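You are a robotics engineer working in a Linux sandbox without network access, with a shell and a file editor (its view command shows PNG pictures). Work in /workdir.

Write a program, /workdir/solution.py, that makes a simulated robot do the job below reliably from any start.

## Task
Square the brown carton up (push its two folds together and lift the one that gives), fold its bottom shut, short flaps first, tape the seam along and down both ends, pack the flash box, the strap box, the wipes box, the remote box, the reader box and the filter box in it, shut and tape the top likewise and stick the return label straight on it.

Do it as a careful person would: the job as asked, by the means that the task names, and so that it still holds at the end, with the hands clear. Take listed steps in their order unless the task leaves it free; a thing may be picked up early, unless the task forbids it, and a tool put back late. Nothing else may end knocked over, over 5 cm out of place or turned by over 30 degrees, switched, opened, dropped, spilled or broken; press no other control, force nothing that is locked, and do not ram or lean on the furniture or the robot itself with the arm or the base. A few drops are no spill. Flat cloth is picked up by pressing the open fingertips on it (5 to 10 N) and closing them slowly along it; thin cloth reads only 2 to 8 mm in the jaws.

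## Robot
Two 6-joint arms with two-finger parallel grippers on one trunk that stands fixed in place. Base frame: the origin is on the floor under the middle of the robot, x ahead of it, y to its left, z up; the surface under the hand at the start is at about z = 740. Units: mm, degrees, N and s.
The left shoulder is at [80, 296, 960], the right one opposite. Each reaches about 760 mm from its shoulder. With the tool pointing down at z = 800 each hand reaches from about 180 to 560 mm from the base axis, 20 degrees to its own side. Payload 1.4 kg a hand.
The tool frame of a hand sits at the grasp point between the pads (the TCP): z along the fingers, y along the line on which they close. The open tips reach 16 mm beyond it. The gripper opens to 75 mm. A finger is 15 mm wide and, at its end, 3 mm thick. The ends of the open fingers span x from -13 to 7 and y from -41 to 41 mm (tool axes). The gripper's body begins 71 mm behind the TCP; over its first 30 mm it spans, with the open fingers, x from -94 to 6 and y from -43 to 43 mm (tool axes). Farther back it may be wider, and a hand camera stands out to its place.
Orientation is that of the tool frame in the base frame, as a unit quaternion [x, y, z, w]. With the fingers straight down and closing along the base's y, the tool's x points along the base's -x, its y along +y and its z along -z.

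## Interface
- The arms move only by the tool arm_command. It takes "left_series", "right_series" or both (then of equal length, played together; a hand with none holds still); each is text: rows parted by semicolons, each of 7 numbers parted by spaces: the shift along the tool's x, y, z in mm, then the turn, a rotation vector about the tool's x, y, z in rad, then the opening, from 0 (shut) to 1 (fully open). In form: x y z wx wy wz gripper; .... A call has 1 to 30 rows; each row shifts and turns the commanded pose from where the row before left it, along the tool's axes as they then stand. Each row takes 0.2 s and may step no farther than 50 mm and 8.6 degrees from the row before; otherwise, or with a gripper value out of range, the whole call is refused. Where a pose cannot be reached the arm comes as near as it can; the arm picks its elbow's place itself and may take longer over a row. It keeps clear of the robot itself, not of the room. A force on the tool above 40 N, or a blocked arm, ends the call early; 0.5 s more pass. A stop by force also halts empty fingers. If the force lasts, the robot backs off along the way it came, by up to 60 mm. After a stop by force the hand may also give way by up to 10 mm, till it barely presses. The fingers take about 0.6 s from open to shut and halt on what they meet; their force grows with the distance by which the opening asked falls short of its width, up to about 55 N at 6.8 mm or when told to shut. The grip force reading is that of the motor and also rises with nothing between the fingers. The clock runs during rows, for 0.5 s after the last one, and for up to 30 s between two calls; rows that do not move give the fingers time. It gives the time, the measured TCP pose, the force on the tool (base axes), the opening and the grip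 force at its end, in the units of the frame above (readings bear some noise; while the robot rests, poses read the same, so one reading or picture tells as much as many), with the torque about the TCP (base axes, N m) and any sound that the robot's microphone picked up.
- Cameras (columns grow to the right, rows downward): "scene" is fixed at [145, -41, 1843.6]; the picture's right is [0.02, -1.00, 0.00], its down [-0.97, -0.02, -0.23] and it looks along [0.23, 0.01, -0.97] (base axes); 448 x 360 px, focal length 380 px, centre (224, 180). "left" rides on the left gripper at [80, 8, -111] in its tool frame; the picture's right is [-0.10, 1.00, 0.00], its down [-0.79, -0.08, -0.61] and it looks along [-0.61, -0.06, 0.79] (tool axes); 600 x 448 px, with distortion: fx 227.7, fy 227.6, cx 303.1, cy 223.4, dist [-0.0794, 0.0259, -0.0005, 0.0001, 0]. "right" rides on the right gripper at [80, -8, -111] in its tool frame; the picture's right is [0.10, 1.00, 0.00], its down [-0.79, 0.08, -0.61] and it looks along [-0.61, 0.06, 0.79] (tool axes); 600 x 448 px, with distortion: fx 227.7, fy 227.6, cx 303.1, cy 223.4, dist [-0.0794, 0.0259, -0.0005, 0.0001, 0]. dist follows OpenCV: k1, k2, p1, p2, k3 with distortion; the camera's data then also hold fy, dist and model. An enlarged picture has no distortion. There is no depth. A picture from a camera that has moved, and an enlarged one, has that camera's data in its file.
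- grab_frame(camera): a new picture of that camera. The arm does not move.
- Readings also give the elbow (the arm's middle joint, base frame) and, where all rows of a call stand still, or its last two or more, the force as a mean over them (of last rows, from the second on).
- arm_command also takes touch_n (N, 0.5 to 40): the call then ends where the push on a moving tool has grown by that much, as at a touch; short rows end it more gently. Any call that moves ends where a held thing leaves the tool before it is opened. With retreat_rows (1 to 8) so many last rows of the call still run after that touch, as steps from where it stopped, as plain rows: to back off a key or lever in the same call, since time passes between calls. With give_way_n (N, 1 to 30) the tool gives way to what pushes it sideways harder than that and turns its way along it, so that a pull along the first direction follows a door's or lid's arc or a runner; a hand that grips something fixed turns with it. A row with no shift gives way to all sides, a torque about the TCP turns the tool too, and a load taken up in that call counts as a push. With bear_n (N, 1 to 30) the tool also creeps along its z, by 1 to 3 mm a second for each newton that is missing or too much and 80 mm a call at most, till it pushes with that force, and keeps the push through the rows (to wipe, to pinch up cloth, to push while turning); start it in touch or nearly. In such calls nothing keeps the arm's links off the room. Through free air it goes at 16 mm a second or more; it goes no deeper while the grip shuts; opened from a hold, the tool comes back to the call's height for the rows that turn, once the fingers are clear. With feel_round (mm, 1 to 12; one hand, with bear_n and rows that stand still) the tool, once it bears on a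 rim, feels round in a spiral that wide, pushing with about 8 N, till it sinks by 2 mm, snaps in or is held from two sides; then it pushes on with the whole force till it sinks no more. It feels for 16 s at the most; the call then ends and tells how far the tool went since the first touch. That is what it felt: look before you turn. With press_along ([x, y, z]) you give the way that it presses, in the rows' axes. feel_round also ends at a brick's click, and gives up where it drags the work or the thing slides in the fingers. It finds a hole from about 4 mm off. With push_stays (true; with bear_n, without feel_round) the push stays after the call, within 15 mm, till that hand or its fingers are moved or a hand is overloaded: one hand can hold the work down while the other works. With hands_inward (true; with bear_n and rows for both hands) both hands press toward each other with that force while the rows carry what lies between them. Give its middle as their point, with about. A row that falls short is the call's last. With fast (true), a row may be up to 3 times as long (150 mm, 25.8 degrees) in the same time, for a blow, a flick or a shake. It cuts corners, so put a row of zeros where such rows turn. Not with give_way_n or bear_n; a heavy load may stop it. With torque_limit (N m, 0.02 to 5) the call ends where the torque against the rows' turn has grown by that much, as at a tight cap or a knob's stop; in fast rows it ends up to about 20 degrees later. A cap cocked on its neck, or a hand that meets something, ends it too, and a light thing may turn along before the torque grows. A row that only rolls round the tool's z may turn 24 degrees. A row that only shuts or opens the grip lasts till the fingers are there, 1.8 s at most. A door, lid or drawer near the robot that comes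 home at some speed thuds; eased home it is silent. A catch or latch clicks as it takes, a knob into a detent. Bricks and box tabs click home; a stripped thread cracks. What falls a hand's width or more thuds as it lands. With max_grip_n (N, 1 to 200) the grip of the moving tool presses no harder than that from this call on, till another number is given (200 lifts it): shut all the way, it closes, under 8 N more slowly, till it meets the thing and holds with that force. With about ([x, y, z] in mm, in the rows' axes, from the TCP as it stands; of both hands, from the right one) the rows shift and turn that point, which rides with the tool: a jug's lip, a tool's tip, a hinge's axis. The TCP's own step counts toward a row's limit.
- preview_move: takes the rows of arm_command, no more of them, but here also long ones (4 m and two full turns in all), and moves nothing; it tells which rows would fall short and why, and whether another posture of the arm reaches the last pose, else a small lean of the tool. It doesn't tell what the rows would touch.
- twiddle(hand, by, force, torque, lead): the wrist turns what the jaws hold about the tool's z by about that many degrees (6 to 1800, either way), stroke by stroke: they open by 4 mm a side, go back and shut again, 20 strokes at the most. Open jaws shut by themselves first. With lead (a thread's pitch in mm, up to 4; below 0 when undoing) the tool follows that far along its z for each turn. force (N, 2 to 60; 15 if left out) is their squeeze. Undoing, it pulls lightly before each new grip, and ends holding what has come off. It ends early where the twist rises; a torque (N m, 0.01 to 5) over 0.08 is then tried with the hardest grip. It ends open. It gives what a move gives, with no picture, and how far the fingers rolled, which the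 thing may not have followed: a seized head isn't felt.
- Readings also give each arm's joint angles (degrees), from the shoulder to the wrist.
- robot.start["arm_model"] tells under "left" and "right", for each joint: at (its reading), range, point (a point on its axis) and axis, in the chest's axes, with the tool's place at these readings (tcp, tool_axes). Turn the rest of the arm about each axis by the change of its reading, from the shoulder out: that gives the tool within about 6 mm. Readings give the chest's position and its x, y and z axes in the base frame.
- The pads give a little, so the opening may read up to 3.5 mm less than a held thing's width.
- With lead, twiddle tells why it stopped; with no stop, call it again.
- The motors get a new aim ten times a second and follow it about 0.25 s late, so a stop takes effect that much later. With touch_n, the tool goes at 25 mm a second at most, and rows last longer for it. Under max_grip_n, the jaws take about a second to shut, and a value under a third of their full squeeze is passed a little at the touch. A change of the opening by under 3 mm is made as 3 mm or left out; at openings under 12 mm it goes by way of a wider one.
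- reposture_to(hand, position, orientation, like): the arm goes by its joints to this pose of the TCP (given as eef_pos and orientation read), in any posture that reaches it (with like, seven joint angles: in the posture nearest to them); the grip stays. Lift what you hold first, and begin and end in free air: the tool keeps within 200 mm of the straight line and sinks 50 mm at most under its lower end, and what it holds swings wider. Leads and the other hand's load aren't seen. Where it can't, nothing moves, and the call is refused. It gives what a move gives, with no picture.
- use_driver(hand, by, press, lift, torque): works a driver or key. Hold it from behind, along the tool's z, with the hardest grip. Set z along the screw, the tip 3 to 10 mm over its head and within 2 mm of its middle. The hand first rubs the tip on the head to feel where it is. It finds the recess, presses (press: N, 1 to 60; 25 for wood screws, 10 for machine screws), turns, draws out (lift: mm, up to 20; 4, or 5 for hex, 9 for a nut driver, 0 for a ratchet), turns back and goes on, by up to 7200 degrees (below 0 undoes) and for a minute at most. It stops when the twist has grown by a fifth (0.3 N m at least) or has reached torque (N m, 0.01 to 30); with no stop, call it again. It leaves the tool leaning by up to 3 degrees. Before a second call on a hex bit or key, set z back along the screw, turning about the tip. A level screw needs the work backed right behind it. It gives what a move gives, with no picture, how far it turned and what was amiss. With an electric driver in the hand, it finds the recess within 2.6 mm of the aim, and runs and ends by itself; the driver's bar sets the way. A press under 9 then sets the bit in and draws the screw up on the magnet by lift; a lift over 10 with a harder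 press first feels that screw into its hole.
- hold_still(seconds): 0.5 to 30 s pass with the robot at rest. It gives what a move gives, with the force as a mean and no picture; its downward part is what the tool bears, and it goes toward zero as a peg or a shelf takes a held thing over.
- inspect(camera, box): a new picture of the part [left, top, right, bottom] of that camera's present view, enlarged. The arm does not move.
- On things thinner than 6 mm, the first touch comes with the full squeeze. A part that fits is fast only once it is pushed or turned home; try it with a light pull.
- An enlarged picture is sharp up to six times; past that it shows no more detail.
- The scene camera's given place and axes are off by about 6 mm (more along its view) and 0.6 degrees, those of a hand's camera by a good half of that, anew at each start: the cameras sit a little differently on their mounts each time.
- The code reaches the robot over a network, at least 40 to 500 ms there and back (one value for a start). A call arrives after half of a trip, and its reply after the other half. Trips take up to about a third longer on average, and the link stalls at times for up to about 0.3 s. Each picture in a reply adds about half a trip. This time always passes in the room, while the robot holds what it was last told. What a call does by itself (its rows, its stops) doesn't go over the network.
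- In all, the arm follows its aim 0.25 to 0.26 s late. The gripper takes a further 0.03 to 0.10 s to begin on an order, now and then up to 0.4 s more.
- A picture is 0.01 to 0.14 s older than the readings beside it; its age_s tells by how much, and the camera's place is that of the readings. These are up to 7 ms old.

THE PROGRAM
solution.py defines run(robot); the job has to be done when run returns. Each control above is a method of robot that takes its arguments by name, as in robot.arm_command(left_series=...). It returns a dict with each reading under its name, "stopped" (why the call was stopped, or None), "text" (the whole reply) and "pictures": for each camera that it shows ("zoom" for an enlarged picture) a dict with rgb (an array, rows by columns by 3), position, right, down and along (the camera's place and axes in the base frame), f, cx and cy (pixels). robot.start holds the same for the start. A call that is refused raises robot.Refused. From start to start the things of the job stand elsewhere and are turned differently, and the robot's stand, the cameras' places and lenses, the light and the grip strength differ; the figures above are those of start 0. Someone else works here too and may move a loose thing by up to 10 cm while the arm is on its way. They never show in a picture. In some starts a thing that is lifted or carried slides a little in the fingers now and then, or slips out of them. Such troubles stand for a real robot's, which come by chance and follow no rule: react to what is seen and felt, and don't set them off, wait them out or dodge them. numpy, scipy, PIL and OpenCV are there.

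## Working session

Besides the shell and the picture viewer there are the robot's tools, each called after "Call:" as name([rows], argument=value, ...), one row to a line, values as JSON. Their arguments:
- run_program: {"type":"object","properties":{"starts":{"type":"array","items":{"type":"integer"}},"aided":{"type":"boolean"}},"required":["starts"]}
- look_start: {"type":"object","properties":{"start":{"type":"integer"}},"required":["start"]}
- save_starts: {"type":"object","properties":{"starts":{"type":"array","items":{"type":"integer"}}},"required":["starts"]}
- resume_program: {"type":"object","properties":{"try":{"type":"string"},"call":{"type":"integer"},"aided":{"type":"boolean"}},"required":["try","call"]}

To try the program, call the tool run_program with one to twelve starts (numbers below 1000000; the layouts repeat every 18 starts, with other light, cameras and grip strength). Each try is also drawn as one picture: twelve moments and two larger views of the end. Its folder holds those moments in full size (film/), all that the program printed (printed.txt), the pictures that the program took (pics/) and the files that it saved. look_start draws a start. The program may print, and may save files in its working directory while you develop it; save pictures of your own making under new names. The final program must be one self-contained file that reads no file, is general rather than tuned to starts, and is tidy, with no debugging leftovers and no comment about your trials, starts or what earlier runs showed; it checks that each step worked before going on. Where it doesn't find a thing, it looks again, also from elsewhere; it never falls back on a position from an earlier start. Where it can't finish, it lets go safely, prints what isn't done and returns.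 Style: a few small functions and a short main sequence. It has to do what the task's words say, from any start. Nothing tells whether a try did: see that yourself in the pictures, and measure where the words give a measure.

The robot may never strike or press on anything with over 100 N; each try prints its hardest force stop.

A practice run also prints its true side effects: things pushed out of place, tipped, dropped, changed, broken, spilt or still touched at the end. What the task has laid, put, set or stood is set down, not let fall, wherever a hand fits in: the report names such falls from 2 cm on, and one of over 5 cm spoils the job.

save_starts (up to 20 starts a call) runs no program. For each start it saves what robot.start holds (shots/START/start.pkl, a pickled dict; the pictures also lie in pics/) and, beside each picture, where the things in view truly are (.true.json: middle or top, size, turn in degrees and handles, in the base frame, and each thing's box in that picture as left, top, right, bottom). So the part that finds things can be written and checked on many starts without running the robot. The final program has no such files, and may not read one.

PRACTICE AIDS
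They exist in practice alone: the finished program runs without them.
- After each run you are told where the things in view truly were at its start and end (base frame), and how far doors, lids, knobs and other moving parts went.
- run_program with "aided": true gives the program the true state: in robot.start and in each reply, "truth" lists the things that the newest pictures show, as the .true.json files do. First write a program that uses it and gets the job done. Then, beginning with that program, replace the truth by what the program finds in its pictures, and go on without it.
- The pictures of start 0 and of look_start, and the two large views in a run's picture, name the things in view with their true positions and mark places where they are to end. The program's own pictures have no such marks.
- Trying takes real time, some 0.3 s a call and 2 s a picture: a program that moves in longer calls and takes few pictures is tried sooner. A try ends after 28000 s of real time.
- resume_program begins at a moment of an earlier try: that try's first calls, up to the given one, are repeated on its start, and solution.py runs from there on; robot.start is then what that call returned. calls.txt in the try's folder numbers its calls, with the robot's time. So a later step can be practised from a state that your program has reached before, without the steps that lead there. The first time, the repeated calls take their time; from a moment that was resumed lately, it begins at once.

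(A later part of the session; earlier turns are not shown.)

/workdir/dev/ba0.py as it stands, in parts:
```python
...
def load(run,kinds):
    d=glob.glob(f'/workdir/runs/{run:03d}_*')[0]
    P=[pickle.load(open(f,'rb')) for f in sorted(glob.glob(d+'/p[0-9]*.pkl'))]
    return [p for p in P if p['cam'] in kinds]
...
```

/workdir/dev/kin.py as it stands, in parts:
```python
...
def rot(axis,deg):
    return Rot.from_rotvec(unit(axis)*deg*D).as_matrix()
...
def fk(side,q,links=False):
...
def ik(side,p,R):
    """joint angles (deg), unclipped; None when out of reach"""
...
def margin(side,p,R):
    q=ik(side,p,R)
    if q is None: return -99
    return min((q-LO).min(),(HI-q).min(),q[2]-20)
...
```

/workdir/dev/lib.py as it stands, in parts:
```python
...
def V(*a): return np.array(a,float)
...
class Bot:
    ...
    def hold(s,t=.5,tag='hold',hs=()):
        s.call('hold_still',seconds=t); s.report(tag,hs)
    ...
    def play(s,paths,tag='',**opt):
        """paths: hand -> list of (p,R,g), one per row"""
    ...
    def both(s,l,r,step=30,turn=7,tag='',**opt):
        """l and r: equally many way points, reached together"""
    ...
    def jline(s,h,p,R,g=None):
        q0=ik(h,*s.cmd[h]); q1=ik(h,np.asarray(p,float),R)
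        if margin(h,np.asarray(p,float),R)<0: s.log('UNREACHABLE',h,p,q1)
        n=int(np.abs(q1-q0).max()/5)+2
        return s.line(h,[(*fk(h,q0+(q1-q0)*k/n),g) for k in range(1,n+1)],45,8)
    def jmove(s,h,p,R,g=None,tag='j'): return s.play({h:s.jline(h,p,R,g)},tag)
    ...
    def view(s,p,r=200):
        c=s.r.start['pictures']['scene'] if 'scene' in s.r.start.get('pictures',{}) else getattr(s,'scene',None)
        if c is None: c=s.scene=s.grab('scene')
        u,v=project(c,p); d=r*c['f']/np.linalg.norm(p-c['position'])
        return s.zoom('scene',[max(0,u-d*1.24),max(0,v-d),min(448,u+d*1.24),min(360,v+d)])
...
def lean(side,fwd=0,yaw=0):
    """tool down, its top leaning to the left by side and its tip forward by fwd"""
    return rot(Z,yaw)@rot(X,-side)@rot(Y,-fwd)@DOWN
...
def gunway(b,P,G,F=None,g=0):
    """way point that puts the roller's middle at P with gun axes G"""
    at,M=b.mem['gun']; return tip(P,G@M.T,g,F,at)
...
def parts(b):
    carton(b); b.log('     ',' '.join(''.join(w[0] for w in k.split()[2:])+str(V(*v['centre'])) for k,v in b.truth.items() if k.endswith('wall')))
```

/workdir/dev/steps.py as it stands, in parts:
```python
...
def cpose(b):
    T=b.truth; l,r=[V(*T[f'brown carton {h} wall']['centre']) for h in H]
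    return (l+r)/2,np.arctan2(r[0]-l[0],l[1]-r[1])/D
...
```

```bash
cd /workdir; cat dev/steps.py dev/exp.py; cat dev/scan.py
```

```text
from calib import *
def square(b,o,yaw=0):
    M=rot(Z,yaw); at=lambda x,y,z: V(*o[:2],0)+M@V(x,y,z)
    L=M@lean(42,10); R=M@lean(-42,28); low=V(-2,-19,17); g=35/75
    lt=lambda y,z,F=(0,0,0): tip(at(-32,y,z),L,0,M@V(*F))
    rt=lambda y,z,F=(0,0,0),R=R: tip(at(-32,y,z),R,g,M@V(*F),low)
    b.play({'left':b.jline('left',*lt(118,830)[:2],0),'right':b.jline('right',*rt(-272,830)[:2],g)})
    b.both([lt(118,760)],[rt(-272,760)])
    b.go('right',rt(-272,735),touch_n=4); zr=tipat(b,'right',low)[2]
    b.go('right',rt(-272,zr+7))
    b.go('left',lt(118,735),touch_n=4); zl=tipat(b,'left')[2]
    b.go('left',lt(117,zl,(0,0,-2)))
    b.go('right',rt(-257,zr+7,(0,3,0)),step=5); parts(b)
    def arc(th): return -110-150*np.cos(th*D),zr+2+150*np.sin(th*D)
    for th,F in((5,15),(10,15),(16,12),(30,6),(60,4),(88,3)):
        y,z=arc(th)
        b.both([lt(116,zl,(0,-F,-3))],[rt(y+3,z,(0,F,0))],step=6); parts(b)
    b.mem['sq']=(o,yaw,zr)
def over(b):
    o,yaw,zr=b.mem['sq']; M=rot(Z,yaw); at=lambda x,y,z: V(*o[:2],0)+M@V(x,y,z); g=35/75
    def rt(th,F,r=143): return tip(at(-25,-108-r*np.cos(th*D),744+r*np.sin(th*D)),M@lean(-42+max(0,th-90)*.5,20),g,M@V(*F))
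    b.go('right',rt(92,(0,2.5,-8)),step=5); parts(b)
    b.go('left',tip(at(-32,145,775),M@lean(42,10),0),tip(at(-32,300,900),lean(30,10),0),step=15); parts(b)
    for th,F in((110,(0,1,-7)),(128,(0,0,-4)),(146,(0,0,-3)),(120,(0,0,-2)),(90,(0,0,0))):
        b.go('right',rt(th,F),step=8); parts(b)
    b.go('right',rt(85,(0,0,0),190),step=8); parts(b)
H=('left','right'); S={'left':1,'right':-1}
def clamp(h,c,yaw,a,out=0,F=0,side=48,half=111.5):
    s=S[h]; M=rot(Z,yaw)
    return tip(c+M@V(0,s*(half+out),0),M@rot(Y,-a)@rot(X,-s*side)@DOWN,0,M@V(0,-s*F,0),V(-2,-3*s,16))
def carry(b,way,step=15,**k):
    b.both(*[[clamp(h,*w,**k) for w in way] for h in H],step=step)
def reach(b,c,yaw,a,up=90,**k):
    b.play({h:b.jline(h,*clamp(h,c+Z*up,yaw,a,35,**k)[:3]) for h in H})
    carry(b,[(c,yaw,a,20)],**k); carry(b,[(c,yaw,a,0,0),(c,yaw,a,0,5)],step=5,**k)
def leave(b,c,yaw,a,up=90,**k):
    carry(b,[(c,yaw,a,0,0),(c,yaw,a,25,0)],step=5,**k); carry(b,[(c+Z*up,yaw,a,35,0)],**k)
def shortflaps(b,c,yaw,zh,fwd=20):
    M=rot(Z,yaw)
    def w(h,be,r=62,lift=0):
        s=S[h]; d=V(0,-s*np.sin(be*D),np.cos(be*D)); n=V(0,s*np.cos(be*D),np.sin(be*D))
        side=np.interp(be,(0,80,150),(45,30,18)); f=np.interp(be,(0,60,150),(fwd,8,3))
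        return tip(V(*c[:2],zh)+M@(V(0,s*110,0)+d*r+n*(1.5+lift)),M@rot(Y,-f)@rot(X,-s*side)@DOWN@rot(Z,90*s),0,M@(-n*(2 if be>10 and not lift else 0)))
    b.log([[int(margin(h,*w(h,be)[:2])) for be in(0,30,60,90,150)] for h in H])
    b.play({h:b.jline(h,*w(h,0,lift=30)[:3]) for h in H})
    for bs in((0,20,40),(60,75,90),(105,120,135),(150,)):
        b.both(*[[w(h,be) for be in bs] for h in H],step=10); carton(b)
    b.both(*[[w(h,be,lift=1) for be in(130,110,90)]+[w(h,90,lift=120)] for h in H],step=10); carton(b)
def hug(h,c,yaw,a,out=0,F=0,side=27,half=111.5):
    s=S[h]; M=rot(Z,yaw)
    return tip(c+M@V(0,s*(half+out),0),M@rot(Y,-a)@rot(X,-s*side)@DOWN,0,M@V(0,-s*F,0),V(-2,-4*s,14))
def hugs(b,way,step=15,tag='',**k):
    b.both(*[[hug(h,*w,**k) for w in way] for h in H],step=step,tag=tag)
def hugon(b,c,yaw,a,up=70,F=9,**k):
    b.play({h:b.jline(h,*hug(h,c+Z*up,yaw,a,35,**k)[:3]) for h in H})
    hugs(b,[(c,yaw,a,20)],**k); hugs(b,[(c,yaw,a,0,0),(c,yaw,a,0,F)],step=5,**k)
def hugoff(b,c,yaw,a,up=70,a1=None,**k):
    hugs(b,[(c,yaw,a,0,0),(c,yaw,a,25,0)],step=5,**k); hugs(b,[(c+Z*up,yaw,a if a1 is None else a1,35,0)],**k)
def quarter(b,c,yaw,end,yaw1,far,a0=60,F=9):
    """turn by 90 deg, the near end up; far: how far the far lower edge lies beyond the grip"""
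    hugon(b,c,yaw,a0,F=F); carton(b); low=c[2]-740
    for ts in((0,),(15,30),(45,60),(75,90)):
        way=[]
        for t in ts:
            p=c+(V(*end,0)-c)*t/90; p[2]=740+low*np.cos(t*D)+far*np.sin(t*D)+16
            way.append((p,yaw+(yaw1-yaw)*t/90,a0-t,0,F))
        hugs(b,way); parts(b)
    p=V(*end,740+far-2); hugs(b,[(p,yaw1,a0-90,0,F)],step=4); carton(b)
    hugoff(b,p,yaw1,a0-90,60,0); parts(b)
def cpose(b):
    T=b.truth; l,r=[V(*T[f'brown carton {h} wall']['centre']) for h in H]
    return (l+r)/2,np.arctan2(r[0]-l[0],l[1]-r[1])/D
def shift(b,c,yaw,c1,yaw1,a=15,F=7):
    hugon(b,c,yaw,a,F=F); hugs(b,[(c+Z*14,yaw,a,0,F),(c1+Z*14,yaw1,a,0,F),(c1-Z*3,yaw1,a,0,F)],step=10); hugoff(b,c1,yaw1,a,110,25)
from steps import *
def run(robot):
    b=Bot(robot)
    c,yaw=cpose(b); c[2]=880
    shift(b,c,yaw,V(410,0,880),0); parts(b); c,yaw=cpose(b)
    shortflaps(b,c,yaw,913); b.view(c,200)
from lib import *
def gunpose(c,az,s,z,al,phi,gf=35,flip=180):
    F=rot(Z,az)@X; f=F*np.cos(al*D)-Z*np.sin(al*D); u=F*np.sin(al*D)+Z*np.cos(al*D); n=np.cross(f,u)
    G=np.column_stack([f,u,n]); r=V(*c,0)+F*s+Z*z
    return r+G@V(gf-238.5,33.5,0),G@lean(0,phi)@rot(Z,flip)
PATH=[(125,-55,85),(122,0,85),(105,12,75),(0,12,55),(-105,12,35),(-122,0,30),(-122,-60,30),(-135,-70,55)]
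if __name__=='__main__':
  for flip,phis,azs in((180,(0,20,40),(-110,-90,-70,-50,-30,-10)),(0,(45,55),(-10,5,20,35,50))):
   for phi in phis:
    for az in azs:
      row=''
      for x in(380,440,500):
        for y in(-200,-100,0,100,200):
          m=min(margin('right',*gunpose((x,y),az,s,top+z,al,phi,50,flip)) for top in(919,845) for s,z,al in PATH)
          row+='%4d'%m if m>-9 else '   .'
        row+=' |'
      if any(c.isdigit() for c in row): print(flip,'%3d %4d'%(phi,az),row)
```

```bash
cd /workdir; ls pics | head -50; ls runs | tail -8; cat tools/pm.py tools/l tools/fe; cat dev/calib.py; ls shots/0 shots/0/pics
```

```text
all0.png
all1.png
m.png
m2.png
s0.png
047_start0
048_start0
049_start0
050_start0
051_start0
052_start0
053_start0
054_start0
#!/usr/bin/env python3
"""pm.py [-r run] [-c cols] [-s scale] [-k cam] [n ...]: montage of saved pictures of a run -> pics/m.png"""
import sys,glob,pickle,argparse,os
from PIL import Image, ImageDraw
a=argparse.ArgumentParser(); a.add_argument('-r');a.add_argument('-c',type=int,default=3);a.add_argument('-s',type=float,default=1);a.add_argument('-k');a.add_argument('-o',default='m');a.add_argument('-g',type=float,default=0.75);a.add_argument('n',nargs='*')
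a=a.parse_args()
if os.path.exists(f"/workdir/pics/{a.o}.png"): os.remove(f"/workdir/pics/{a.o}.png")
d=sorted(glob.glob('/workdir/runs/*'))[-1] if not a.r else glob.glob(f'/workdir/runs/{int(a.r):03d}_*')[0]
fs=sorted(glob.glob(d+'/p[0-9]*.pkl'),key=lambda f:int(os.path.basename(f)[1:].split('_')[0]))
num=lambda f:int(os.path.basename(f)[1:].split('_')[0])
if a.k: fs=[f for f in fs if any(f.endswith('_'+k+'.pkl') for k in a.k.split(','))]
if a.n:
    def ok(n):
        for s in a.n:
            if '-' in s:
                lo,hi=s.split('-')
                if int(lo)<=n<=int(hi): return True
            elif int(s)==n: return True
    fs=[f for f in fs if ok(num(f))]
import numpy as np
ims=[Image.fromarray((255*(pickle.load(open(f,'rb'))['rgb']/255.)**a.g).astype('uint8')) for f in fs]
H=int(360*a.s)
ims=[i.resize((int(i.width*H/i.height),H),Image.LANCZOS) for i in ims]
W=max(i.width for i in ims)
m=Image.new('RGB',(W*min(a.c,len(ims)),H*((len(ims)+a.c-1)//a.c))); dr=ImageDraw.Draw(m)
for k,i in enumerate(ims):
    xy=((k%a.c)*W,(k//a.c)*H); m.paste(i,xy); dr.text((xy[0]+2,xy[1]+2),os.path.basename(fs[k])[1:-4],fill=(0,255,255))
m.save(f'/workdir/pics/{a.o}.png'); print(d,m.size,len(ims))
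#!/bin/bash
d=$(ls -d /workdir/runs/* | tail -1); echo $d; cat $d/log.txt | sed 's/  */ /g; s/\[ /[/g; s/ \]/]/g' | cut -c1-${W:-260} | tail -${1:-100}
#!/usr/bin/env python3
"""the two large end views of the last run -> pics/m.png"""
import glob,sys
from PIL import Image
d=sorted(glob.glob('/workdir/runs/*'))[-1] if len(sys.argv)<2 else glob.glob(f'/workdir/runs/{sys.argv[1]}*')[0]
i=Image.open(d+'/film.png'); i.crop((0,600,1280,1000)).save('/workdir/pics/m.png')
import cv2, scipy.sparse as sp
from lib import *
def rectify(c,o,ex,ey,w,h):
    G=o+np.arange(w)[None,:,None]*ex+np.arange(h)[:,None,None]*ey
    uv=project(c,G).astype('float32'); z=(G-c['position'])@c['along']
    H,W=c['rgb'].shape[:2]
    ok=(z>30)&(uv[...,0]>3)&(uv[...,0]<W-4)&(uv[...,1]>3)&(uv[...,1]<H-4)
    uv[~ok]=-9
    return cv2.remap(c['rgb'],uv[...,0],uv[...,1],cv2.INTER_LINEAR),ok,uv
def features(c,hand):
    sift=cv2.SIFT_create(nfeatures=1200,contrastThreshold=0.02); out=[]
    for pl in [(V(900,720,760),V(0,-1,0),V(-1,0,0),1400,700),(V(850,550,1100),V(0,-1,0),unit(V(-.45,0,-.89)),900,450)]:
        im,ok,uv=rectify(c,*pl)
        if hand: ok&=uv[...,1]<.66*c['rgb'].shape[0]+2.2*np.maximum(abs(uv[...,0]-300)-135,0)
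        if ok.sum()<5000: out.append(None); continue
        g=cv2.cvtColor(im,cv2.COLOR_RGB2GRAY); g=np.clip(g*(128/np.median(g[ok])),0,255).astype('uint8')
        k,d=sift.detectAndCompute(g,cv2.erode(ok.astype('uint8'),np.ones((9,9))))
        if len(k)<10: out.append(None); continue
        xy=np.array([a.pt for a in k]); r=pl[0]+xy[:,:1]*pl[1]+xy[:,1:]*pl[2]-c['position']
        out.append((r/np.linalg.norm(r,axis=1)[:,None],d,xy))
    return out
def matches(P):
    F=[features(c,c['hand']) for c in P]; bf=cv2.BFMatcher(); I=[];J=[];A=[];B=[]
    for i in range(len(P)):
        for j in range(i):
            if not(P[i]['hand'] or P[j]['hand']): continue
            for a,b in zip(F[i],F[j]):
                if a is None or b is None: continue
                m=np.array([(x.queryIdx,x.trainIdx) for x,y in bf.knnMatch(a[1],b[1],k=2) if x.distance<.72*y.distance])
                if len(m)<9: continue
                H,inl=cv2.findHomography(a[2][m[:,0]],b[2][m[:,1]],cv2.RANSAC,5)
                if H is None or inl.sum()<9: continue
                m=m[inl.ravel()>0]; m=m[::len(m)//30+1]
                if np.median(np.linalg.norm(a[2][m[:,0]]-b[2][m[:,1]],axis=1))>300: continue
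                I+=[i]*len(m);J+=[j]*len(m);A.append(a[0][m[:,0]]);B.append(b[0][m[:,1]])
    return np.array(I),np.array(J),np.vstack(A),np.vstack(B)
def solve(P,M):
    I,J,A,B=M; N=len(P); dot=lambda a,b:np.sum(a*b,1)
    def poses(th):
        cal=dict(scene=th[:6],left=th[6:18],right=th[18:30])
        T=[camfix(cal,c) for c in P]
        return np.array([t[0] for t in T]),np.array([t[1] for t in T])
    sig=np.r_[[5,5,8,.6,.6,.6],([3,3,3,.35,.35,.35]+[.7,.7,1,2.5,2.5,2.5])*2]
    S=np.r_[sig,np.concatenate([[.6]*3+[.08]*3 if c['hand'] else [.01]*3+[.001]*3 for c in P])]**-2
    x=np.zeros(len(S))
    for fs in(60,40,20,12,8,5,3,2,1,1,1):
        c0,R0=poses(x[:30]); e=x[30:].reshape(N,6); c=c0+e[:,:3]; R=Rot.from_rotvec(e[:,3:]*D).as_matrix()@R0
        a=np.einsum('nij,nj->ni',R[I],A);b=np.einsum('nij,nj->ni',R[J],B); n=np.cross(a,b); d=c[J]-c[I]
        ga=np.cross(a,np.cross(b,d)); gb=np.cross(b,np.cross(d,a))
        s=np.sqrt(dot(ga,ga)+dot(gb,gb))[:,None]/1000; r=dot(d,n)/s[:,0]
        gd=n/s-r[:,None]*d/dot(d,d)[:,None]
        cols=np.hstack([I[:,None]*6+np.arange(6),J[:,None]*6+np.arange(6)])
        Jm=sp.csr_matrix((np.hstack([-gd,ga/s*D,gd,gb/s*D]).ravel(),(np.repeat(np.arange(len(I)),12),cols.ravel())),shape=(len(I),6*N))
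        w=1/(1+(r/fs)**2)/fs**2/2; G=[]
        for step in np.eye(30)*1e-3:
            c1,R1=poses(x[:30]+step); G.append(np.hstack([c1-c0,Rot.from_matrix(R1@R0.transpose(0,2,1)).as_rotvec()/D]).ravel()*1e3)
        G=np.hstack([np.array(G).T,np.eye(6*N)]); H=G.T@(Jm.T@sp.diags(w)@Jm).toarray()@G+np.diag(S)
        x-=np.linalg.solve(H,G.T@(Jm.T@(w*r))+x*S)
    return dict(scene=x[:6],left=x[6:18],right=x[18:30]),np.median(abs(r)),np.linalg.inv(H)[:30,:30]
VIEWS={'left':[[-14,1,140,-1,36,-54],[45,14,141,-62,136,-35],[42,20,117,-17,104,15],[39,9,144,-32,131,81],[-28,20,127,-4,41,82],[57,43,60,64,144,-80],[33,50,75,79,134,-73],[28,34,47,69,75,24],[-24,33,76,67,62,37]],
 'right':[[-10,22,132,-35,40,54],[19,20,122,-22,43,-24],[14,8,140,-21,52,-92],[52,43,123,-64,127,-85],[34,8,132,-17,143,34],[56,49,38,80,141,-78],[54,56,38,79,127,-34],[21,47,51,76,44,103],[-27,45,63,66,55,-5]]}
VIEWS['left']=[VIEWS['left'][i] for i in(0,4,3,2,1,5,6,7,8)]
PARK=V(-60,-10,110,70,90,0)
def calibrate(b):
    b.play({h:b.jline(h,*fk(h,PARK),0) for h in VIEWS})
    P=[b.view(V(x,y,770),190) for x in(420,720) for y in(380,20,-340)]
    for h in VIEWS:
        for q in VIEWS[h]:
            b.jmove(h,*fk(h,V(*q))); b.hold(.5); P.append(b.zoom(h,[70,0,530,343]))
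        b.jmove(h,*fk(h,PARK))
    P=[dict(c,**c['raw']) for c in P]
    M=matches(P); cal,r,C=solve(P,M); pickle.dump((P,M),open('cal.pk','wb'))
    b.log('cal',cal,r,len(M[0]))
    return cal
shots/0:
pics
start.pkl

shots/0/pics:
000_left.json
000_left.png
000_left.true.json
000_right.json
000_right.png
000_right.true.json
000_scene.json
000_scene.png
000_scene.true.json
```

View /workdir/start0/pics/000_scene.png

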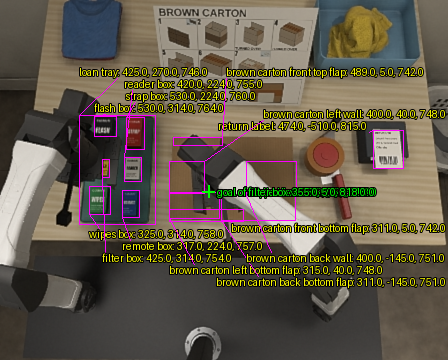

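```bash
cd /workdir; python3 -c "
import json
for t in json.load(open('shots/0/pics/000_scene.true.json'))['things']: print({k:v for k,v in t.items() if k not in('box',)})
"; cat dev/lay.py; python3 dev/lay.py; ls runs/028_start0 runs/027_start0; cat runs/028_start0/log.txt | cut -c1-220 | tail -30
```

```text
{'name': 'brown carton', 'centre': [400.0, 5.0, 742.0], 'size': [220.0, 101.0, 4.0], 'yaw': -90.0, 'tilt': 0, 'foot_top_z': [740.0, 743.0]}
{'name': 'flash box', 'centre': [530.0, 314.0, 764.0], 'size': [52.0, 88.0, 40.0], 'yaw': -90.0, 'tilt': 0, 'foot_top_z': [744.0, 784.0]}
{'name': 'brown carton inside', 'top': [355.0, 5.0, 818.0], 'size': [208.0, 138.0], 'yaw': -90.0}
{'name': 'strap box', 'centre': [530.0, 224.0, 760.0], 'size': [44.0, 90.0, 32.0], 'yaw': -90.0, 'tilt': 0, 'foot_top_z': [744.0, 776.0]}
{'name': 'wipes box', 'centre': [325.0, 314.0, 758.0], 'size': [48.0, 76.0, 28.0], 'yaw': -90.0, 'tilt': 0, 'foot_top_z': [744.0, 772.0]}
{'name': 'remote box', 'centre': [317.0, 224.0, 757.0], 'size': [40.0, 74.0, 26.0], 'yaw': -90.0, 'tilt': 0, 'foot_top_z': [744.0, 770.0]}
{'name': 'reader box', 'centre': [420.0, 224.0, 755.0], 'size': [42.0, 66.0, 22.0], 'yaw': -90.0, 'tilt': 0, 'foot_top_z': [744.0, 766.0]}
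{'name': 'filter box', 'centre': [425.0, 314.0, 754.0], 'size': [54.0, 54.0, 20.0], 'yaw': -90.0, 'tilt': 0, 'foot_top_z': [744.0, 764.0]}
{'name': 'return label', 'centre': [474.0, -510.0, 815.0], 'size': [76.0, 114.0, 0.0], 'yaw': -90.0, 'tilt': 0, 'foot_top_z': [814.0, 816.0]}
{'name': 'brown carton front bottom flap', 'centre': [311.0, 5.0, 742.0], 'handles': [[281.0, 41.0, 742.0]], 'moves': 'turns', 'axis': [0.0, 1.0, 0.0], 'pivot': [349.0, 5.0, 742.0], 'now': 0.0, 'shut_open': [90.0, 0.0]}
{'name': 'brown carton left bottom flap', 'centre': [315.0, 40.0, 748.0], 'handles': [[285.0, 16.0, 749.0]], 'moves': 'turns', 'axis': [0.0, -1.0, 0.03], 'pivot': [353.0, 40.0, 748.0], 'now': 0.0, 'shut_open': [90.0, 0.0]}
{'name': 'brown carton back bottom flap', 'centre': [311.0, -145.0, 751.0], 'handles': [[281.0, -180.0, 751.0]], 'moves': 'turns', 'axis': [0.0, -1.0, 0.0], 'pivot': [349.0, -145.0, 751.0], 'now': 0.0, 'shut_open': [90.0, 0.0]}
{'name': 'brown carton left wall', 'centre': [400.0, 40.0, 748.0], 'moves': 'turns', 'axis': [-1.0, 0.0, 0.0], 'pivot': [400.0, -35.0, 749.0], 'now': 2.0, 'shut_open': [90.0, 0.0]}
{'name': 'brown carton back wall', 'centre': [400.0, -145.0, 751.0], 'moves': 'turns', 'axis': [-1.0, 0.0, 0.0], 'pivot': [400.0, -255.0, 749.0], 'now': 178.0, 'shut_open': [90.0, 0.0]}
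{'name': 'loan tray', 'centre': [425.0, 270.0, 746.0], 'size': [200.0, 330.0, 12.0], 'yaw': -90.0, 'tilt': 0, 'foot_top_z': [740.0, 752.0]}
{'name': 'brown carton front top flap', 'centre': [489.0, 5.0, 742.0], 'handles': [[519.0, 5.0, 742.0]], 'moves': 'turns', 'axis': [0.0, -1.0, 0.0], 'pivot': [451.0, 5.0, 742.0], 'now': 0.0, 'shut_open': [90.0, 0.0]}
import json,glob
for n in range(18):
    T={}
    for f in sorted(glob.glob(f'../shots/{n}/pics/*.true.json')):
        for t in json.load(open(f))['things']: T[t['name']]=t
    g=lambda k:'%4d %4d %4d'%(*T[k].get('centre',T[k].get('top'))[:2],T[k]['yaw']) if k in T else '     ?        '
    print('%2d'%n,' | '.join(g(k) for k in('loan tray','brown carton','red tape gun','return label')))
 0      ?         |      ?         |      ?         |      ?        
 1      ?         |      ?         |      ?         |      ?        
 2      ?         |      ?         |      ?         |      ?        
 3      ?         |      ?         |      ?         |      ?        
 4      ?         |      ?         |      ?         |      ?        
 5      ?         |      ?         |      ?         |      ?        
 6      ?         |      ?         |      ?         |      ?        
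 7      ?         |      ?         |      ?         |      ?        
 8      ?         |      ?         |      ?         |      ?        
 9      ?         |      ?         |      ?         |      ?        
10      ?         |      ?         |      ?         |      ?        
11      ?         |      ?         |      ?         |      ?        
12      ?         |      ?         |      ?         |      ?        
13      ?         |      ?         |      ?         |      ?        
14      ?         |      ?         |      ?         |      ?        
15      ?         |      ?         |      ?         |      ?        
16      ?         |      ?         |      ?         |      ?        
17      ?         |      ?         |      ?         |      ?        
runs/027_start0:
calls.txt
film
film.png
log.txt
p002_scene.pkl
p005_right.pkl
p006_rightz.pkl
p009_right.pkl
p010_rightz.pkl
p013_right.pkl
p014_rightz.pkl
p017_right.pkl
p018_rightz.pkl
p025_right.pkl
p026_scene.pkl
pics
printed.txt
solution.py
state.pk

runs/028_start0:
calls.txt
film
film.png
log.txt
p027_scene.pkl
p032_scene.pkl
p034_scene.pkl
p035_scene.pkl
p036_scenez.pkl
p038_scene.pkl
p039_scene.pkl
p040_scenez.pkl
p041_right.pkl
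p043_scene.pkl
p044_scene.pkl
p045_scenez.pkl
p046_right.pkl
p048_scene.pkl
p049_scene.pkl
p050_scenez.pkl
p051_right.pkl
pics
printed.txt
solution.py
state.pk
resumed from /workdir/runs/027_start0/state.pk 24
{'gun': (array([-180.5,  -34. ,  101.4]), array([[-0.9, -0. , -0.5],
       [-0. ,  1. , -0. ],
       [ 0.5, -0. , -0.9]]))}
30 [13, 12, 13, 20]
45 [19, 18, 18, 21]
60 [23, 23, 23, 25]
#25 t=38.6  r tip[ 389.  -329.   959.3] e[-0.3 -0.6 -2. ] r[-0.2  0.2  0.2] F[-0.5 -0.5 -4.9] w21.8 q[ -9  -7 117  41  80 -12]  
#26 t=42.4 j r tip[ 392.7 -130.6  995.4] e[-1.9 -0.5  2.2] r[ 0.3  1.3 -0.2] F[ 0.  -0.7 -3.9] w21.8 q[ -4  18 112  41  20  56]  
   GUN [445.0, -140.0, 962.0] 16.0 91 [[370.0, -161.0, 1016.0]] | mine [ 443.1 -132.7  968.9] [ 368.5 -153.1 1025. ] roller [ 504.2 -114.9  829.7] al 46 []
#28 t=47.2 j l tip[479.4  31.5 791.2] e[-0.7  1.5  1.2] r[ 0.4 -0.2 -0.1] F[ 0.7  0.3 -0.8] w0.0 q[25 44 88 23 75 35]  
#29 t=50.0  l tip[481.4  30.  754.7] e[1.4 0.  0. ] r[ 0.2 -0.3 -0.1] F[ 0.8 -0.7 -0.8] w0.0 q[25 49 89 17 75 35] row 2 (left hand): TOUCH 
#30 t=51.5  l tip[480.2  34.  751. ] e[-1.2  3.7 -3.6] r[1.  0.1 0.2] F[-1.6  0.2 11.9] w0.0 q[25 50 89 17 76 35]  
#31 t=54.4  r tip[ 390.  -136.   935.6] e[-4.5 -5.5 22. ] r[-2.8  3.1 -0.7] F[-0.4 -0.1 -0.4] w21.8 q[ -4  24 116  34  23  55] row 2 (right hand): TOUCH 
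   GUN [442.0, -145.0, 903.0] 13.0 88 [[368.0, -164.0, 960.0]] | mine [ 439.6 -140.   907.7] [ 366.6 -156.7  967.1] roller [ 496.4 -130.4  765.9] al 49 []
#33 t=56.1  r tip[ 374.6 -150.8  939.2] e[-6.2 -4.3 12. ] r[-5.6  6.3 -2.2] F[0.2 0.5 3.2] w21.8 q[ -6  20 118  40  26  52]  
   GUN [425.0, -162.0, 905.0] 10.0 87 [[354.0, -175.0, 967.0]] | mine [ 422.5 -157.5  909. ] [ 352.6 -169.2  973. ] roller [ 471.4 -156.4  763.9] al 52 []
#37 t=58.8  r tip[ 325.  -164.4  943.5] e[-7.4 -4.8 16.5] r[-6.5  7.5 -2.5] F[1.3 0.4 2.5] w21.8 q[-10  13 127  46  27  45]  
   GUN [374.0, -177.0, 907.0] 8.0 86 [[304.0, -189.0, 970.0]] | mine [ 372.1 -171.8  912.4] [ 303.5 -182.2  978. ] roller [ 418.1 -173.2  766.4] al 54 []
   CARTON [400.0, 5.0, 744.0] -90.0 1 btf=0 fbf=-0 ftf=0 lbf=0 ltf=0 lw=2
#42 t=61.7  r tip[ 274.  -175.6  947.4] e[-9.8 -3.  20.6] r[-7.4  9.1 -2.2] F[ 2.2 -0.7 -0.3] w21.8 q[-15   6 135  55  29  36]  
   GUN [322.0, -188.0, 908.0] 8.0 85 [[254.0, -199.0, 973.0]] | mine [ 320.3 -183.3  915. ] [ 253.6 -192.9  982.7] roller [ 362.1 -186.5  767.8] al 56 []
   CARTON [400.0, 5.0, 744.0] -90.0 1 btf=0 fbf=-0 ftf=-0 lbf=0 ltf=0 lw=2
#47 t=65.0  r tip[ 220.1 -188.1  951.7] e[-14.8  -2.4  25.4] r[-8.6 10.9 -1.3] F[ 0.5  0.7 -1.8] w21.8 q[-22   0 141  67  34  24]  
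   GUN [267.0, -201.0, 909.0] 7.0 85 [[202.0, -212.0, 977.0]] | mine [ 265.4 -195.8  918. ] [ 201.2 -205.1  988.1] roller [ 302.4 -201.3  769.6] al 58 []
   CARTON [401.0, 5.0, 744.0] -90.0 1 btf=0 fbf=-0 ftf=-0 lbf=0 ltf=0 lw=2
```

```bash
cd /workdir/dev; cat scan2.py; cat > scan4.py <<'E'
from lib import *
def gunpose(c,az,s,z,al,phi,gf=35,flip=180):
    F=rot(Z,az)@X; f=F*np.cos(al*D)-Z*np.sin(al*D); u=F*np.sin(al*D)+Z*np.cos(al*D); n=np.cross(f,u)
    G=np.column_stack([f,u,n]); r=V(*c,0)+F*s+Z*z
    return r+G@V(gf-238.5,33.5,0),G@lean(0,phi)@rot(Z,flip)
PATH=[(128,-50,82),(122,0,82),(105,12,75),(0,12,60),(-105,12,50),(-122,0,45),(-122,-55,42),(-135,-70,55)]
def mg(p,R):
    m=margin('right',p,R)
    if m<-9: return m
    q=ik('right',p,R); w=fk('right',q,True)[3]; cam=p+R@V(80,-8,-111)
    m=min(m,168-q[2],max(w[2]-950,w[0]-215)/3,max(cam[2]-915,cam[0]-190)/3)
    return m
if __name__=='__main__':
  for flip,phis,azs in((180,(-20,0,20),(-50,-35,-20,-5,10)),(0,(30,45),(-10,5,20,35))):
   for phi in phis:
    for az in azs:
      row=''
      for x in(380,430,480):
        for y in(-100,-30,40,110,180):
          m=min(mg(*gunpose((x,y),az,s,top+z,al,phi,50,flip)) for top in(919,845) for s,z,al in PATH)
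          row+='%4d'%m if m>-9 else '   .'
        row+=' |'
      if any(c.isdigit() for c in row): print(flip,'%3d %4d'%(phi,az),row)
E
python3 scan4.py
```

```text
from lib import *
S={'left':1,'right':-1}
def pose(h,c,a,side,roll):
    s=S[h]; R=rot(Y,-a)@rot(X,-s*side)@DOWN@rot(Z,roll*s)
    return tip(c+V(0,s*113,0),R)[:2]
HULL=np.array([[x,y,z] for x,ys,z in((-94,43,-71),(6,43,-71),(-94,43,-101),(6,43,-101),(100,25,-91),(100,25,-131),(-84,40,-206),(-4,40,-206),(-84,40,-126),(-4,40,-126)) for y in(-ys,ys)],float)
for side,roll in((27,0),(78,-90)):
    print('side',side,roll)
    for z in(790,815,840,865,890,920,950):
        row=''
        for x in(290,330,370,410,450,490):
            ok=[]
            for a in range(-70,100,5):
                p,R=pose('left',V(x,0,z),a,side,roll); q=ik('left',p,R)
                if q is None or margin('left',p,R)<4 or q[2]>165: continue
                P=p+HULL@R.T
                if (P[:,2]<np.where(P[:,1]>185,800,755)).any() or ((P[:,0]<165)&(P[:,2]<900)).any(): continue
                ok.append(a)
            row+=' %4d..%3d |'%(min(ok),max(ok)) if ok else '     --    |'
        print('  z',z,row)
180 -20  -50    .   .   .   .  -6 |   .   .   .  -6  -6 |   .   .  -5  -4  -4 |
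180 -20  -35    .   .   .  -8  -6 |   .   .   .  -6  -6 |   .   .   .  -6  -6 |
180 -20  -20    .   .   .   .  -6 |   .   .   .   .  -6 |   .   .   .   .  -2 |
180   0  -50   -2  -2  -2  -2  -2 |   6   6   6   6   6 |   6   6   6   6   1 |
180   0  -35   -5  -5  -5  -5  -5 |  -1   6   6   6   6 |   0   6   6   6   6 |
180   0  -20    .  -4  -4  -4  -4 |   .  -2   5   6   6 |  -7   0   6   6   6 |
180   0   -5    .   .  -4   2   2 |   .   .  -2   5   6 |   .  -6   0   .   . |
180   0   10    .   .   .  -2   . |   .   .  -6   .   . |   .   .   .   .   . |
180  20  -50    2   2   2   2   . |   2   2   2   2   . |  18  18  18   .   . |
180  20  -35    2   2   2   2   2 |   2   2   2   2   2 |  15  15  15  15   0 |
180  20  -20   -1   2   2   2   2 |  -1   2   2   2   . |   0  14  13   .   . |
180  20   -5    .  -5   2   2   . |   .  -4   .   .   . |   .   .   .   .   . |
```

```bash
cd /workdir/dev; python3 lay.py
```

```text
 0  425  270  -90 |  400    5  -90 |      ?         |  474 -510  -90
 1  397  374  -94 |  300  104  -57 |      ?         |  478 -452  -93
 2  405  314  -89 |  422   66 -112 |      ?         |  491 -486  -99
 3      ?         |  500  205  -90 |  525 -155   10 |  574 -310  -90
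 4  499  296  -86 |  455   44  -73 |      ?         |  566 -476  -99
 5  393  324  -90 |  319   81  -70 |      ?         |  446 -467 -104
 6  495  236  -94 |  424  -20  -99 |      ?         |  549 -546  -94
 7      ?         |  409  137  -89 |      ?         |  541 -407  -89
 8  490  368  -93 |  405  108  -97 |      ?         |  484 -455  -90
 9      ?         |  542   69 -105 |      ?         |  607 -470  -84
10  475  470  -90 |  409  175  -71 |  501 -142   24 |  575 -346 -118
11      ?         |  514  215  -68 |  514 -129    7 |  624 -329  -89
12      ?         |  397   62  -71 |      ?         |  550 -477 -111
13  410  374  -91 |  394  127  -93 |      ?         |  513 -462  -56
14  525  320  -90 |      ?         |  497 -290   10 |  617 -485  -82
15  381  372  -93 |  391  107  -99 |      ?         |  363 -450  -80
16  453  323  -85 |  500   48  -92 |      ?         |  540 -485  -71
17  421  418  -86 |  371  156  -94 |      ?         |  423 -415  -67
```

View /workdir/pics/all1.png

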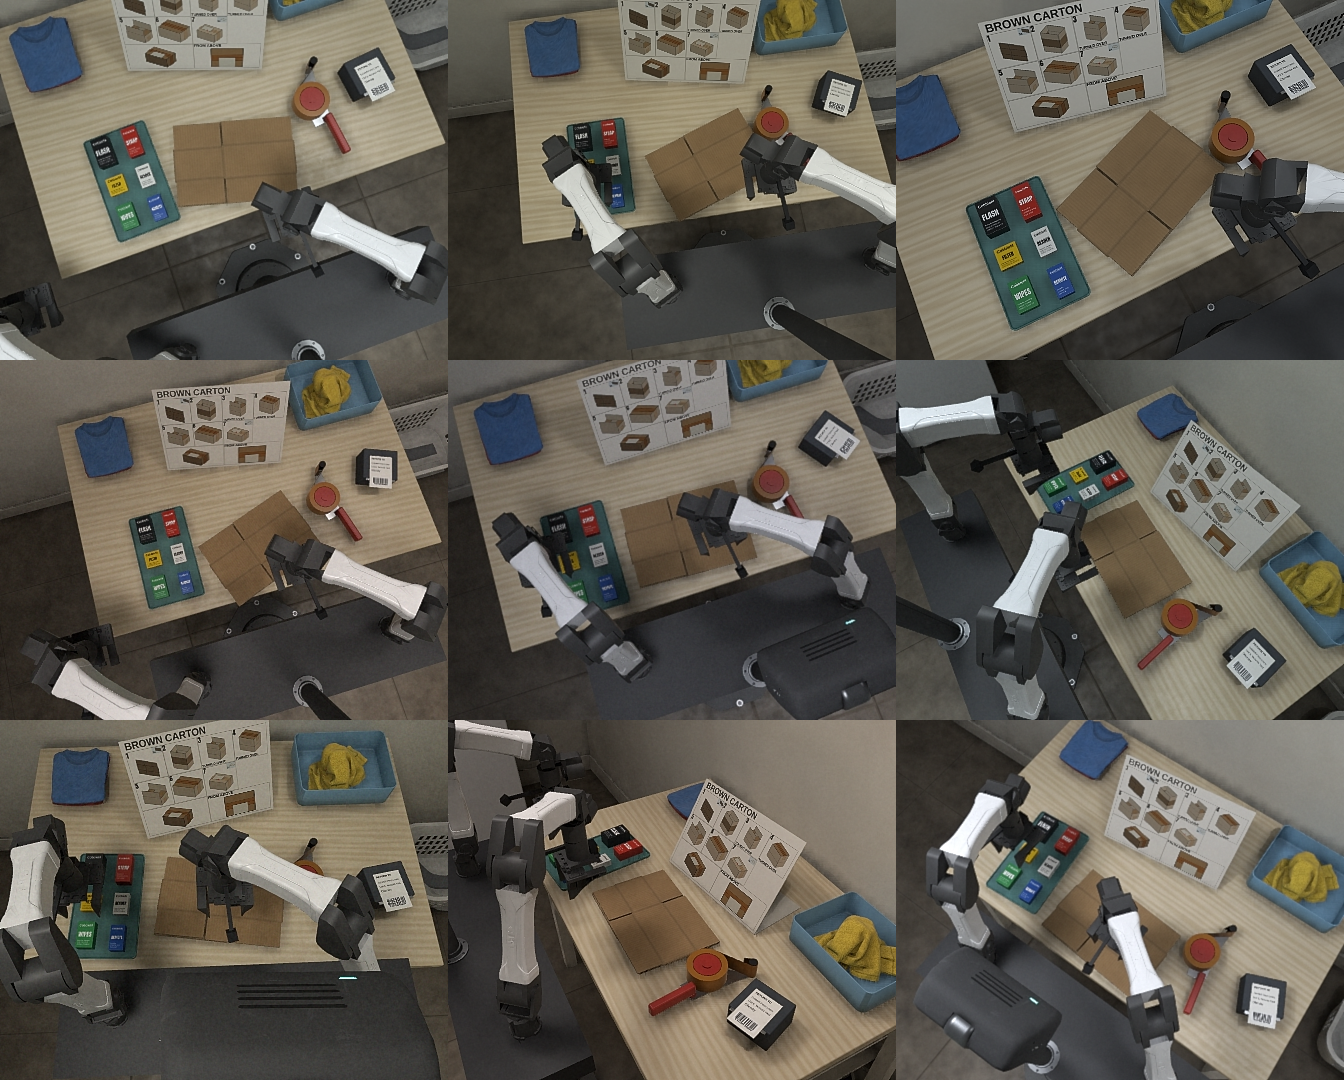

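```bash
cd /workdir/dev; cat >> steps.py <<'E'
def caz(b):
    c,yaw=cpose(b); return V(*c[:2],0),yaw-90
def swivel(b,c,az,c1,az1,z,fwd=40):
    """drag the carton by its far long flap"""
    w=lambda c,az,up,g: (c+rot(Z,az)@V(0,74,z+up),rot(Z,az)@lean(0,fwd),g)
    b.jmove('left',*w(c,az,45,.6)); b.go('left',w(c,az,0,.6),step=10); b.go('left',w(c,az,0,0))
    b.go('left',*[w(c+(c1-c)*k/8,az+(az1-az)*k/8,3,0) for k in range(9)],w(c1,az1,0,0),step=10,turn=4)
    b.go('left',w(c1,az1,0,.6)); b.go('left',w(c1,az1,50,.6))
def gunspot(b):
    t=b.truth['red tape gun']; G=rot(Z,t['yaw']); return V(*t['centre'])-G@V(94,17,0),t['yaw']
def gunpick(b,o,yaw,phi,flip,gf):
    G=rot(Z,yaw); R=G@lean(0,phi)@rot(Z,flip); p=o+G@V(gf,0,0); p[2]=767
    b.log('pick margin',margin('right',p,R),margin('right',p+Z*90,R))
    b.jmove('right',p+Z*90,R,.8); b.go('right',(p,R,.8),step=12); b.hold(.5); b.go('right',(p,R,0))
    o=V(*o[:2],769); b.mem['gun']=(R.T@(o+G@ROLLER-p),R.T@G); b.load['right']=[(4.6,R.T@(o+G@V(60,10,4)-p))]
def gunlie(b,o,yaw,up): return gunway(b,V(*o[:2],769+up)+rot(Z,yaw)@ROLLER,rot(Z,yaw))
def gundrop(b,o,yaw):
    b.go('right',gunlie(b,o,yaw,4),step=8); b.load['right']=[]; b.go('right',gunlie(b,o,yaw,0))
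    b.go('right',(None,None,.8)); b.by('right',Z*90,step=15); del b.mem['gun']
def flapway(h,c,az,zh,be,s,r=60,lift=0,F=2,over=0):
    k=S[h]; M=rot(Z,az); d=V(0,-k*np.sin(be*D),np.cos(be*D)); n=V(0,k*np.cos(be*D),np.sin(be*D))
    return tip(V(*c[:2],zh)+M@(V(s,k*(74-over),0)+d*r+n*(1.5+lift)),M@rot(Y,-25)@rot(X,-k*55)@DOWN,0,M@(-n*F),V(-2,-3*k,16))
def longflaps(b,c,az,zh):
    ss={'left':-25,'right':15}
    b.log([[int(margin(h,*flapway(h,c,az,zh,be,ss[h])[:2])) for be in(0,30,60,90)] for h in H])
    b.play({h:b.jline(h,*flapway(h,c,az,zh,0,ss[h],r=130,lift=35,F=0)[:3]) for h in H})
    b.both(*[[flapway(h,c,az,zh,0,ss[h],lift=20,F=0)] for h in H],step=15)
    for bs in((0,15,30),(45,60),(75,90)):
        b.both(*[[flapway(h,c,az,zh,be,ss[h],F=min(4.5,be/14)) for be in bs] for h in H],step=8); parts(b)
E
cat > exp.py <<'E'
from steps import *
def run(robot):
    b=Bot(robot)
    b.play({h:b.jline(h,*fk(h,V(-20,0,110,60,90,0)),0) for h in H}); gun(b); parts(b)
    o,yaw=gunspot(b); b.log(o,yaw)
    gunpick(b,o,yaw,10,0,45); o1=V(305,-425,0)
    b.go('right',gunlie(b,o,yaw,30),gunlie(b,o1,80,30),step=12,turn=5); gundrop(b,o1,80)
    b.jmove('right',*fk('right',V(30,0,110,60,90,0))); gun(b); b.mem['park']=gunspot(b)
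    c,az=caz(b); swivel(b,c,az,V(450,20,0),-22,978); 
    b.jmove('left',*fk('left',V(-20,0,110,60,90,0)),0); parts(b); c,az=caz(b); b.log(c,az); b.mem['c']=(c,az); b.hold()
    longflaps(b,c,az,915.5); b.hold(); b.view(c+Z*900,200)
E
```

```text
(no output)
```

Call:
resume_program(try="054_start0", call=69, aided=true)

```text
start 0: the program crashed; ended at 134 s after 14 calls; force stops 0; side effects: none; picture: runs/055_start0/film.png
truly, at the start (base frame, mm): brown carton middle [400.0, 5.0, 742.0], turned -90.0 degrees; flash box middle [530.0, 314.0, 764.0], turned -90.0 degrees; brown carton inside top [355.0, 5.0, 818.0], turned -90.0 degrees; strap box middle [530.0, 224.0, 760.0], turned -90.0 degrees; wipes box middle [325.0, 314.0, 758.0], turned -90.0 degrees; remote box middle [317.0, 224.0, 757.0], turned -90.0 degrees; reader box middle [420.0, 224.0, 755.0], turned -90.0 degrees; filter box middle [425.0, 314.0, 754.0], turned -90.0 degrees; return label middle [474.0, -510.0, 815.0], turned -90.0 degrees; brown carton front bottom flap middle [311.0, 5.0, 742.0], turned to 0.0 degrees (shut 90.0, open 0.0); brown carton left bottom flap middle [315.0, 40.0, 748.0], turned to 0.0 degrees (shut 90.0, open 0.0); brown carton back bottom flap middle [311.0, -145.0, 751.0], turned to 0.0 degrees (shut 90.0, open 0.0); brown carton left wall middle [400.0, 40.0, 748.0], turned to 2.0 degrees (shut 90.0, open 0.0); brown carton back wall middle [400.0, -145.0, 751.0], turned to 178.0 degrees (shut 90.0, open 0.0); loan tray middle [425.0, 270.0, 746.0], turned -90.0 degrees; brown carton front top flap middle [489.0, 5.0, 742.0], turned to 0.0 degrees (shut 90.0, open 0.0)
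truly, at the end (base frame, mm): brown carton middle [335.0, -4.0, 866.0], turned -89.0 degrees; flash box middle [530.0, 314.0, 764.0], turned -90.0 degrees; brown carton inside top [412.0, -3.0, 911.0], turned -89.0 degrees; strap box middle [530.0, 224.0, 760.0], turned -90.0 degrees; wipes box middle [325.0, 314.0, 758.0], turned -90.0 degrees; remote box middle [317.0, 224.0, 757.0], turned -90.0 degrees; reader box middle [420.0, 224.0, 755.0], turned -90.0 degrees; filter box middle [425.0, 314.0, 754.0], turned -90.0 degrees; return label middle [474.0, -510.0, 815.0], turned -90.0 degrees; brown carton right bottom flap middle [415.0, -79.0, 920.0], turned to 79.6 degrees (shut 90.0, open 0.0); brown carton right wall middle [414.0, -117.0, 866.0], turned to 88.3 degrees (shut 90.0, open 0.0); brown carton front bottom flap middle [335.0, -4.0, 955.0], turned to 0.4 degrees (shut 90.0, open 0.0); brown carton right top flap middle [414.0, -117.0, 782.0], turned to -0.0 degrees (shut 90.0, open 0.0); red tape gun middle [308.0, -326.0, 769.0], turned 80.0 degrees; brown carton front top flap middle [335.0, -4.0, 778.0], turned to 0.3 degrees (shut 90.0, open 0.0); brown carton back bottom flap middle [489.0, -6.0, 955.0], turned to 0.0 degrees (shut 90.0, open 0.0)
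truly, parts that move: brown carton front bottom flap turns from 90 (shut) to 0 (open) degrees: 0 at the start, 0 to 0.4 on the way, 0.4 at the end; brown carton left bottom flap turns from 90 (shut) to 0 (open) degrees: 0 at the start, 0 to 148.3 on the way, 80.2 at the end; brown carton back bottom flap turns from 90 (shut) to 0 (open) degrees: 0 at the start, 0 to 0 on the way, 0 at the end; brown carton left wall turns from 90 (shut) to 0 (open) degrees: 2 at the start, 2 to 88.7 on the way, 88.7 at the end; brown carton back wall turns from 90 (shut) to 0 (open) degrees: 178 at the start, 91.3 to 178 on the way, 91.3 at the end; brown carton front top flap turns from 90 (shut) to 0 (open) degrees: 0 at the start, 0 to 0.3 on the way, 0.3 at the end; brown carton right bottom flap turns from 90 (shut) to 0 (open) degrees: 0 at the start, 0 to 147.8 on the way, 79.6 at the end; brown carton right wall turns from 90 (shut) to 0 (open) degrees: 85.3 at the start, 85.3 to 88.7 on the way, 88.3 at the end
Traceback (most recent call last):
  File "solution.py", line 3, in run
    def run(robot): exp.run(robot)
                    ~~~~~~~^^^^^^^
  File "/workdir/dev/exp.py", line 9, in run
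    c,az=caz(b); swivel(b,c,az,V(450,20,0),-22,978);
                 ~~~~~~^^^^^^^^^^^^^^^^^^^^^^^^^^^^
  File "/workdir/dev/steps.py", line 80, in swivel
    b.jmove('left',*w(c,az,45,.6)); b.go('left',w(c,az,0,.6),step=10); b.go('left',w(c,az,0,0))
    ~~~~~~~^^^^^^^^^^^^^^^^^^^^^^^
  File "/workdir/dev/lib.py", line 135, in jmove
    def jmove(s,h,p,R,g=None,tag='j'): return s.play({h:s.jline(h,p,R,g)},tag)
                                                        ~~~~~~~^^^^^^^^^
  File "/workdir/dev/lib.py", line 133, in jline
    n=int(np.abs(q1-q0).max()/5)+2
                 ~~^~~
TypeError: unsupported operand type(s) for -: 'NoneType' and 'float'
```

```bash
cd /workdir; W=230 tools/l 60; tools/fe
```

```text
/workdir/runs/055_start0
resumed from /workdir/runs/054_start0/state.pk 69
#70 t=111.5 l tip[317.2 392.3 934.7] e[-0.5 -1.5 -1.3] r[0.1 0. -0.5] F[1. -0.2 0.3] w0.0 q[-19 0 112 59 90 4] 
#70 t=111.5 r tip[320.3 -391.6 935.9] e[2.8 2. 0.] r[0.2 0.5 0.5] F[1.1 0.2 -0.1] w0.0 q[-20 0 111 58 89 4] 
 GUN [425.0, -355.0, 769.0] 10.0 0 [[336.0, -388.0, 769.0]] | mine [-144.5 50.5 0.] [-238.5 33.5 0.] roller [0. 0. 0.] al -0 []
 CARTON [335.0, -6.0, 866.0] -89.0 90 lbf=80 lw=89 rbf=80 rw=89
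 rw[415. -117. 866.] lw[410. 106. 866.]
[335.4 -388.1 769.] 10.0
pick margin 56.448066225903546 46.57980035935968
#73 t=114.0 j r tip[385.5 -379.1 842.5] e[0.9 0.4 1.9] r[-0.2 0. -0.6] F[0.6 -0.1 -0.4] w60.5 q[-14 18 112 40 85 -18] 
#74 t=116.4 r tip[385.9 -378.4 755.2] e[1.4 1. 4.6] r[-0. 0.2 -0.1] F[-1.8 0.5 1.9] w60.5 q[-14 30 119 22 85 -19] 
#76 t=119.0 r tip[383.8 -377.6 752.9] e[-0.5 1.8 2.4] r[0.2 0.9 -0.1] F[-1.4 0.8 2.7] w21.8 q[-14 30 118 22 85 -19] 
#77 t=123.4 r tip[318.1 -379.9 780.9] e[4.4 -3.6 0.4] r[-1.6 -0. -0.1] F[1.1 -0.1 -4.4] w21.8 q[-15 15 134 31 81 -91] 
#78 t=124.9 r tip[317.6 -378.5 758.4] e[3.8 -2.3 3.9] r[-1.4 -0.3 0.] F[-0.1 -0.3 -3.1] w21.8 q[-15 19 136 25 80 -90] 
#79 t=125.8 r tip[316.8 -376.1 754.7] e[3.1 -0.3 4.1] r[-0.1 -0.2 -0.1] F[-0.1 0. 5.5] w21.8 q[-16 20 136 25 79 -91] 
#80 t=127.1 r tip[316.9 -375.5 755.] e[3.2 0.5 4.5] r[-0.3 -0.2 -0.] F[-0.5 -0.4 0.9] w59.8 q[-15 19 136 25 79 -91] 
#81 t=129.0 r tip[315.6 -374.6 838.9] e[2.1 1.2 -1.7] r[-0. 0.4 -0.1] F[-0.5 0.4 -1.3] w59.8 q[-15 6 128 46 79 -91] 
#82 t=133.7 j r tip[299.5 -161.6 932.5] e[2.2 1.4 -3.4] r[-0.1 0.4 0.1] F[0.9 -0.8 -0.5] w59.8 q[29 0 113 57 89 4] 
 GUN [308.0, -326.0, 769.0] 80.0 0 [[309.0, -421.0, 769.0]] | mine [-144.5 50.5 0.] [-238.5 33.5 0.] roller [0. 0. 0.] al -0 []
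UNREACHABLE left [486. -4.2 1023.] None
```

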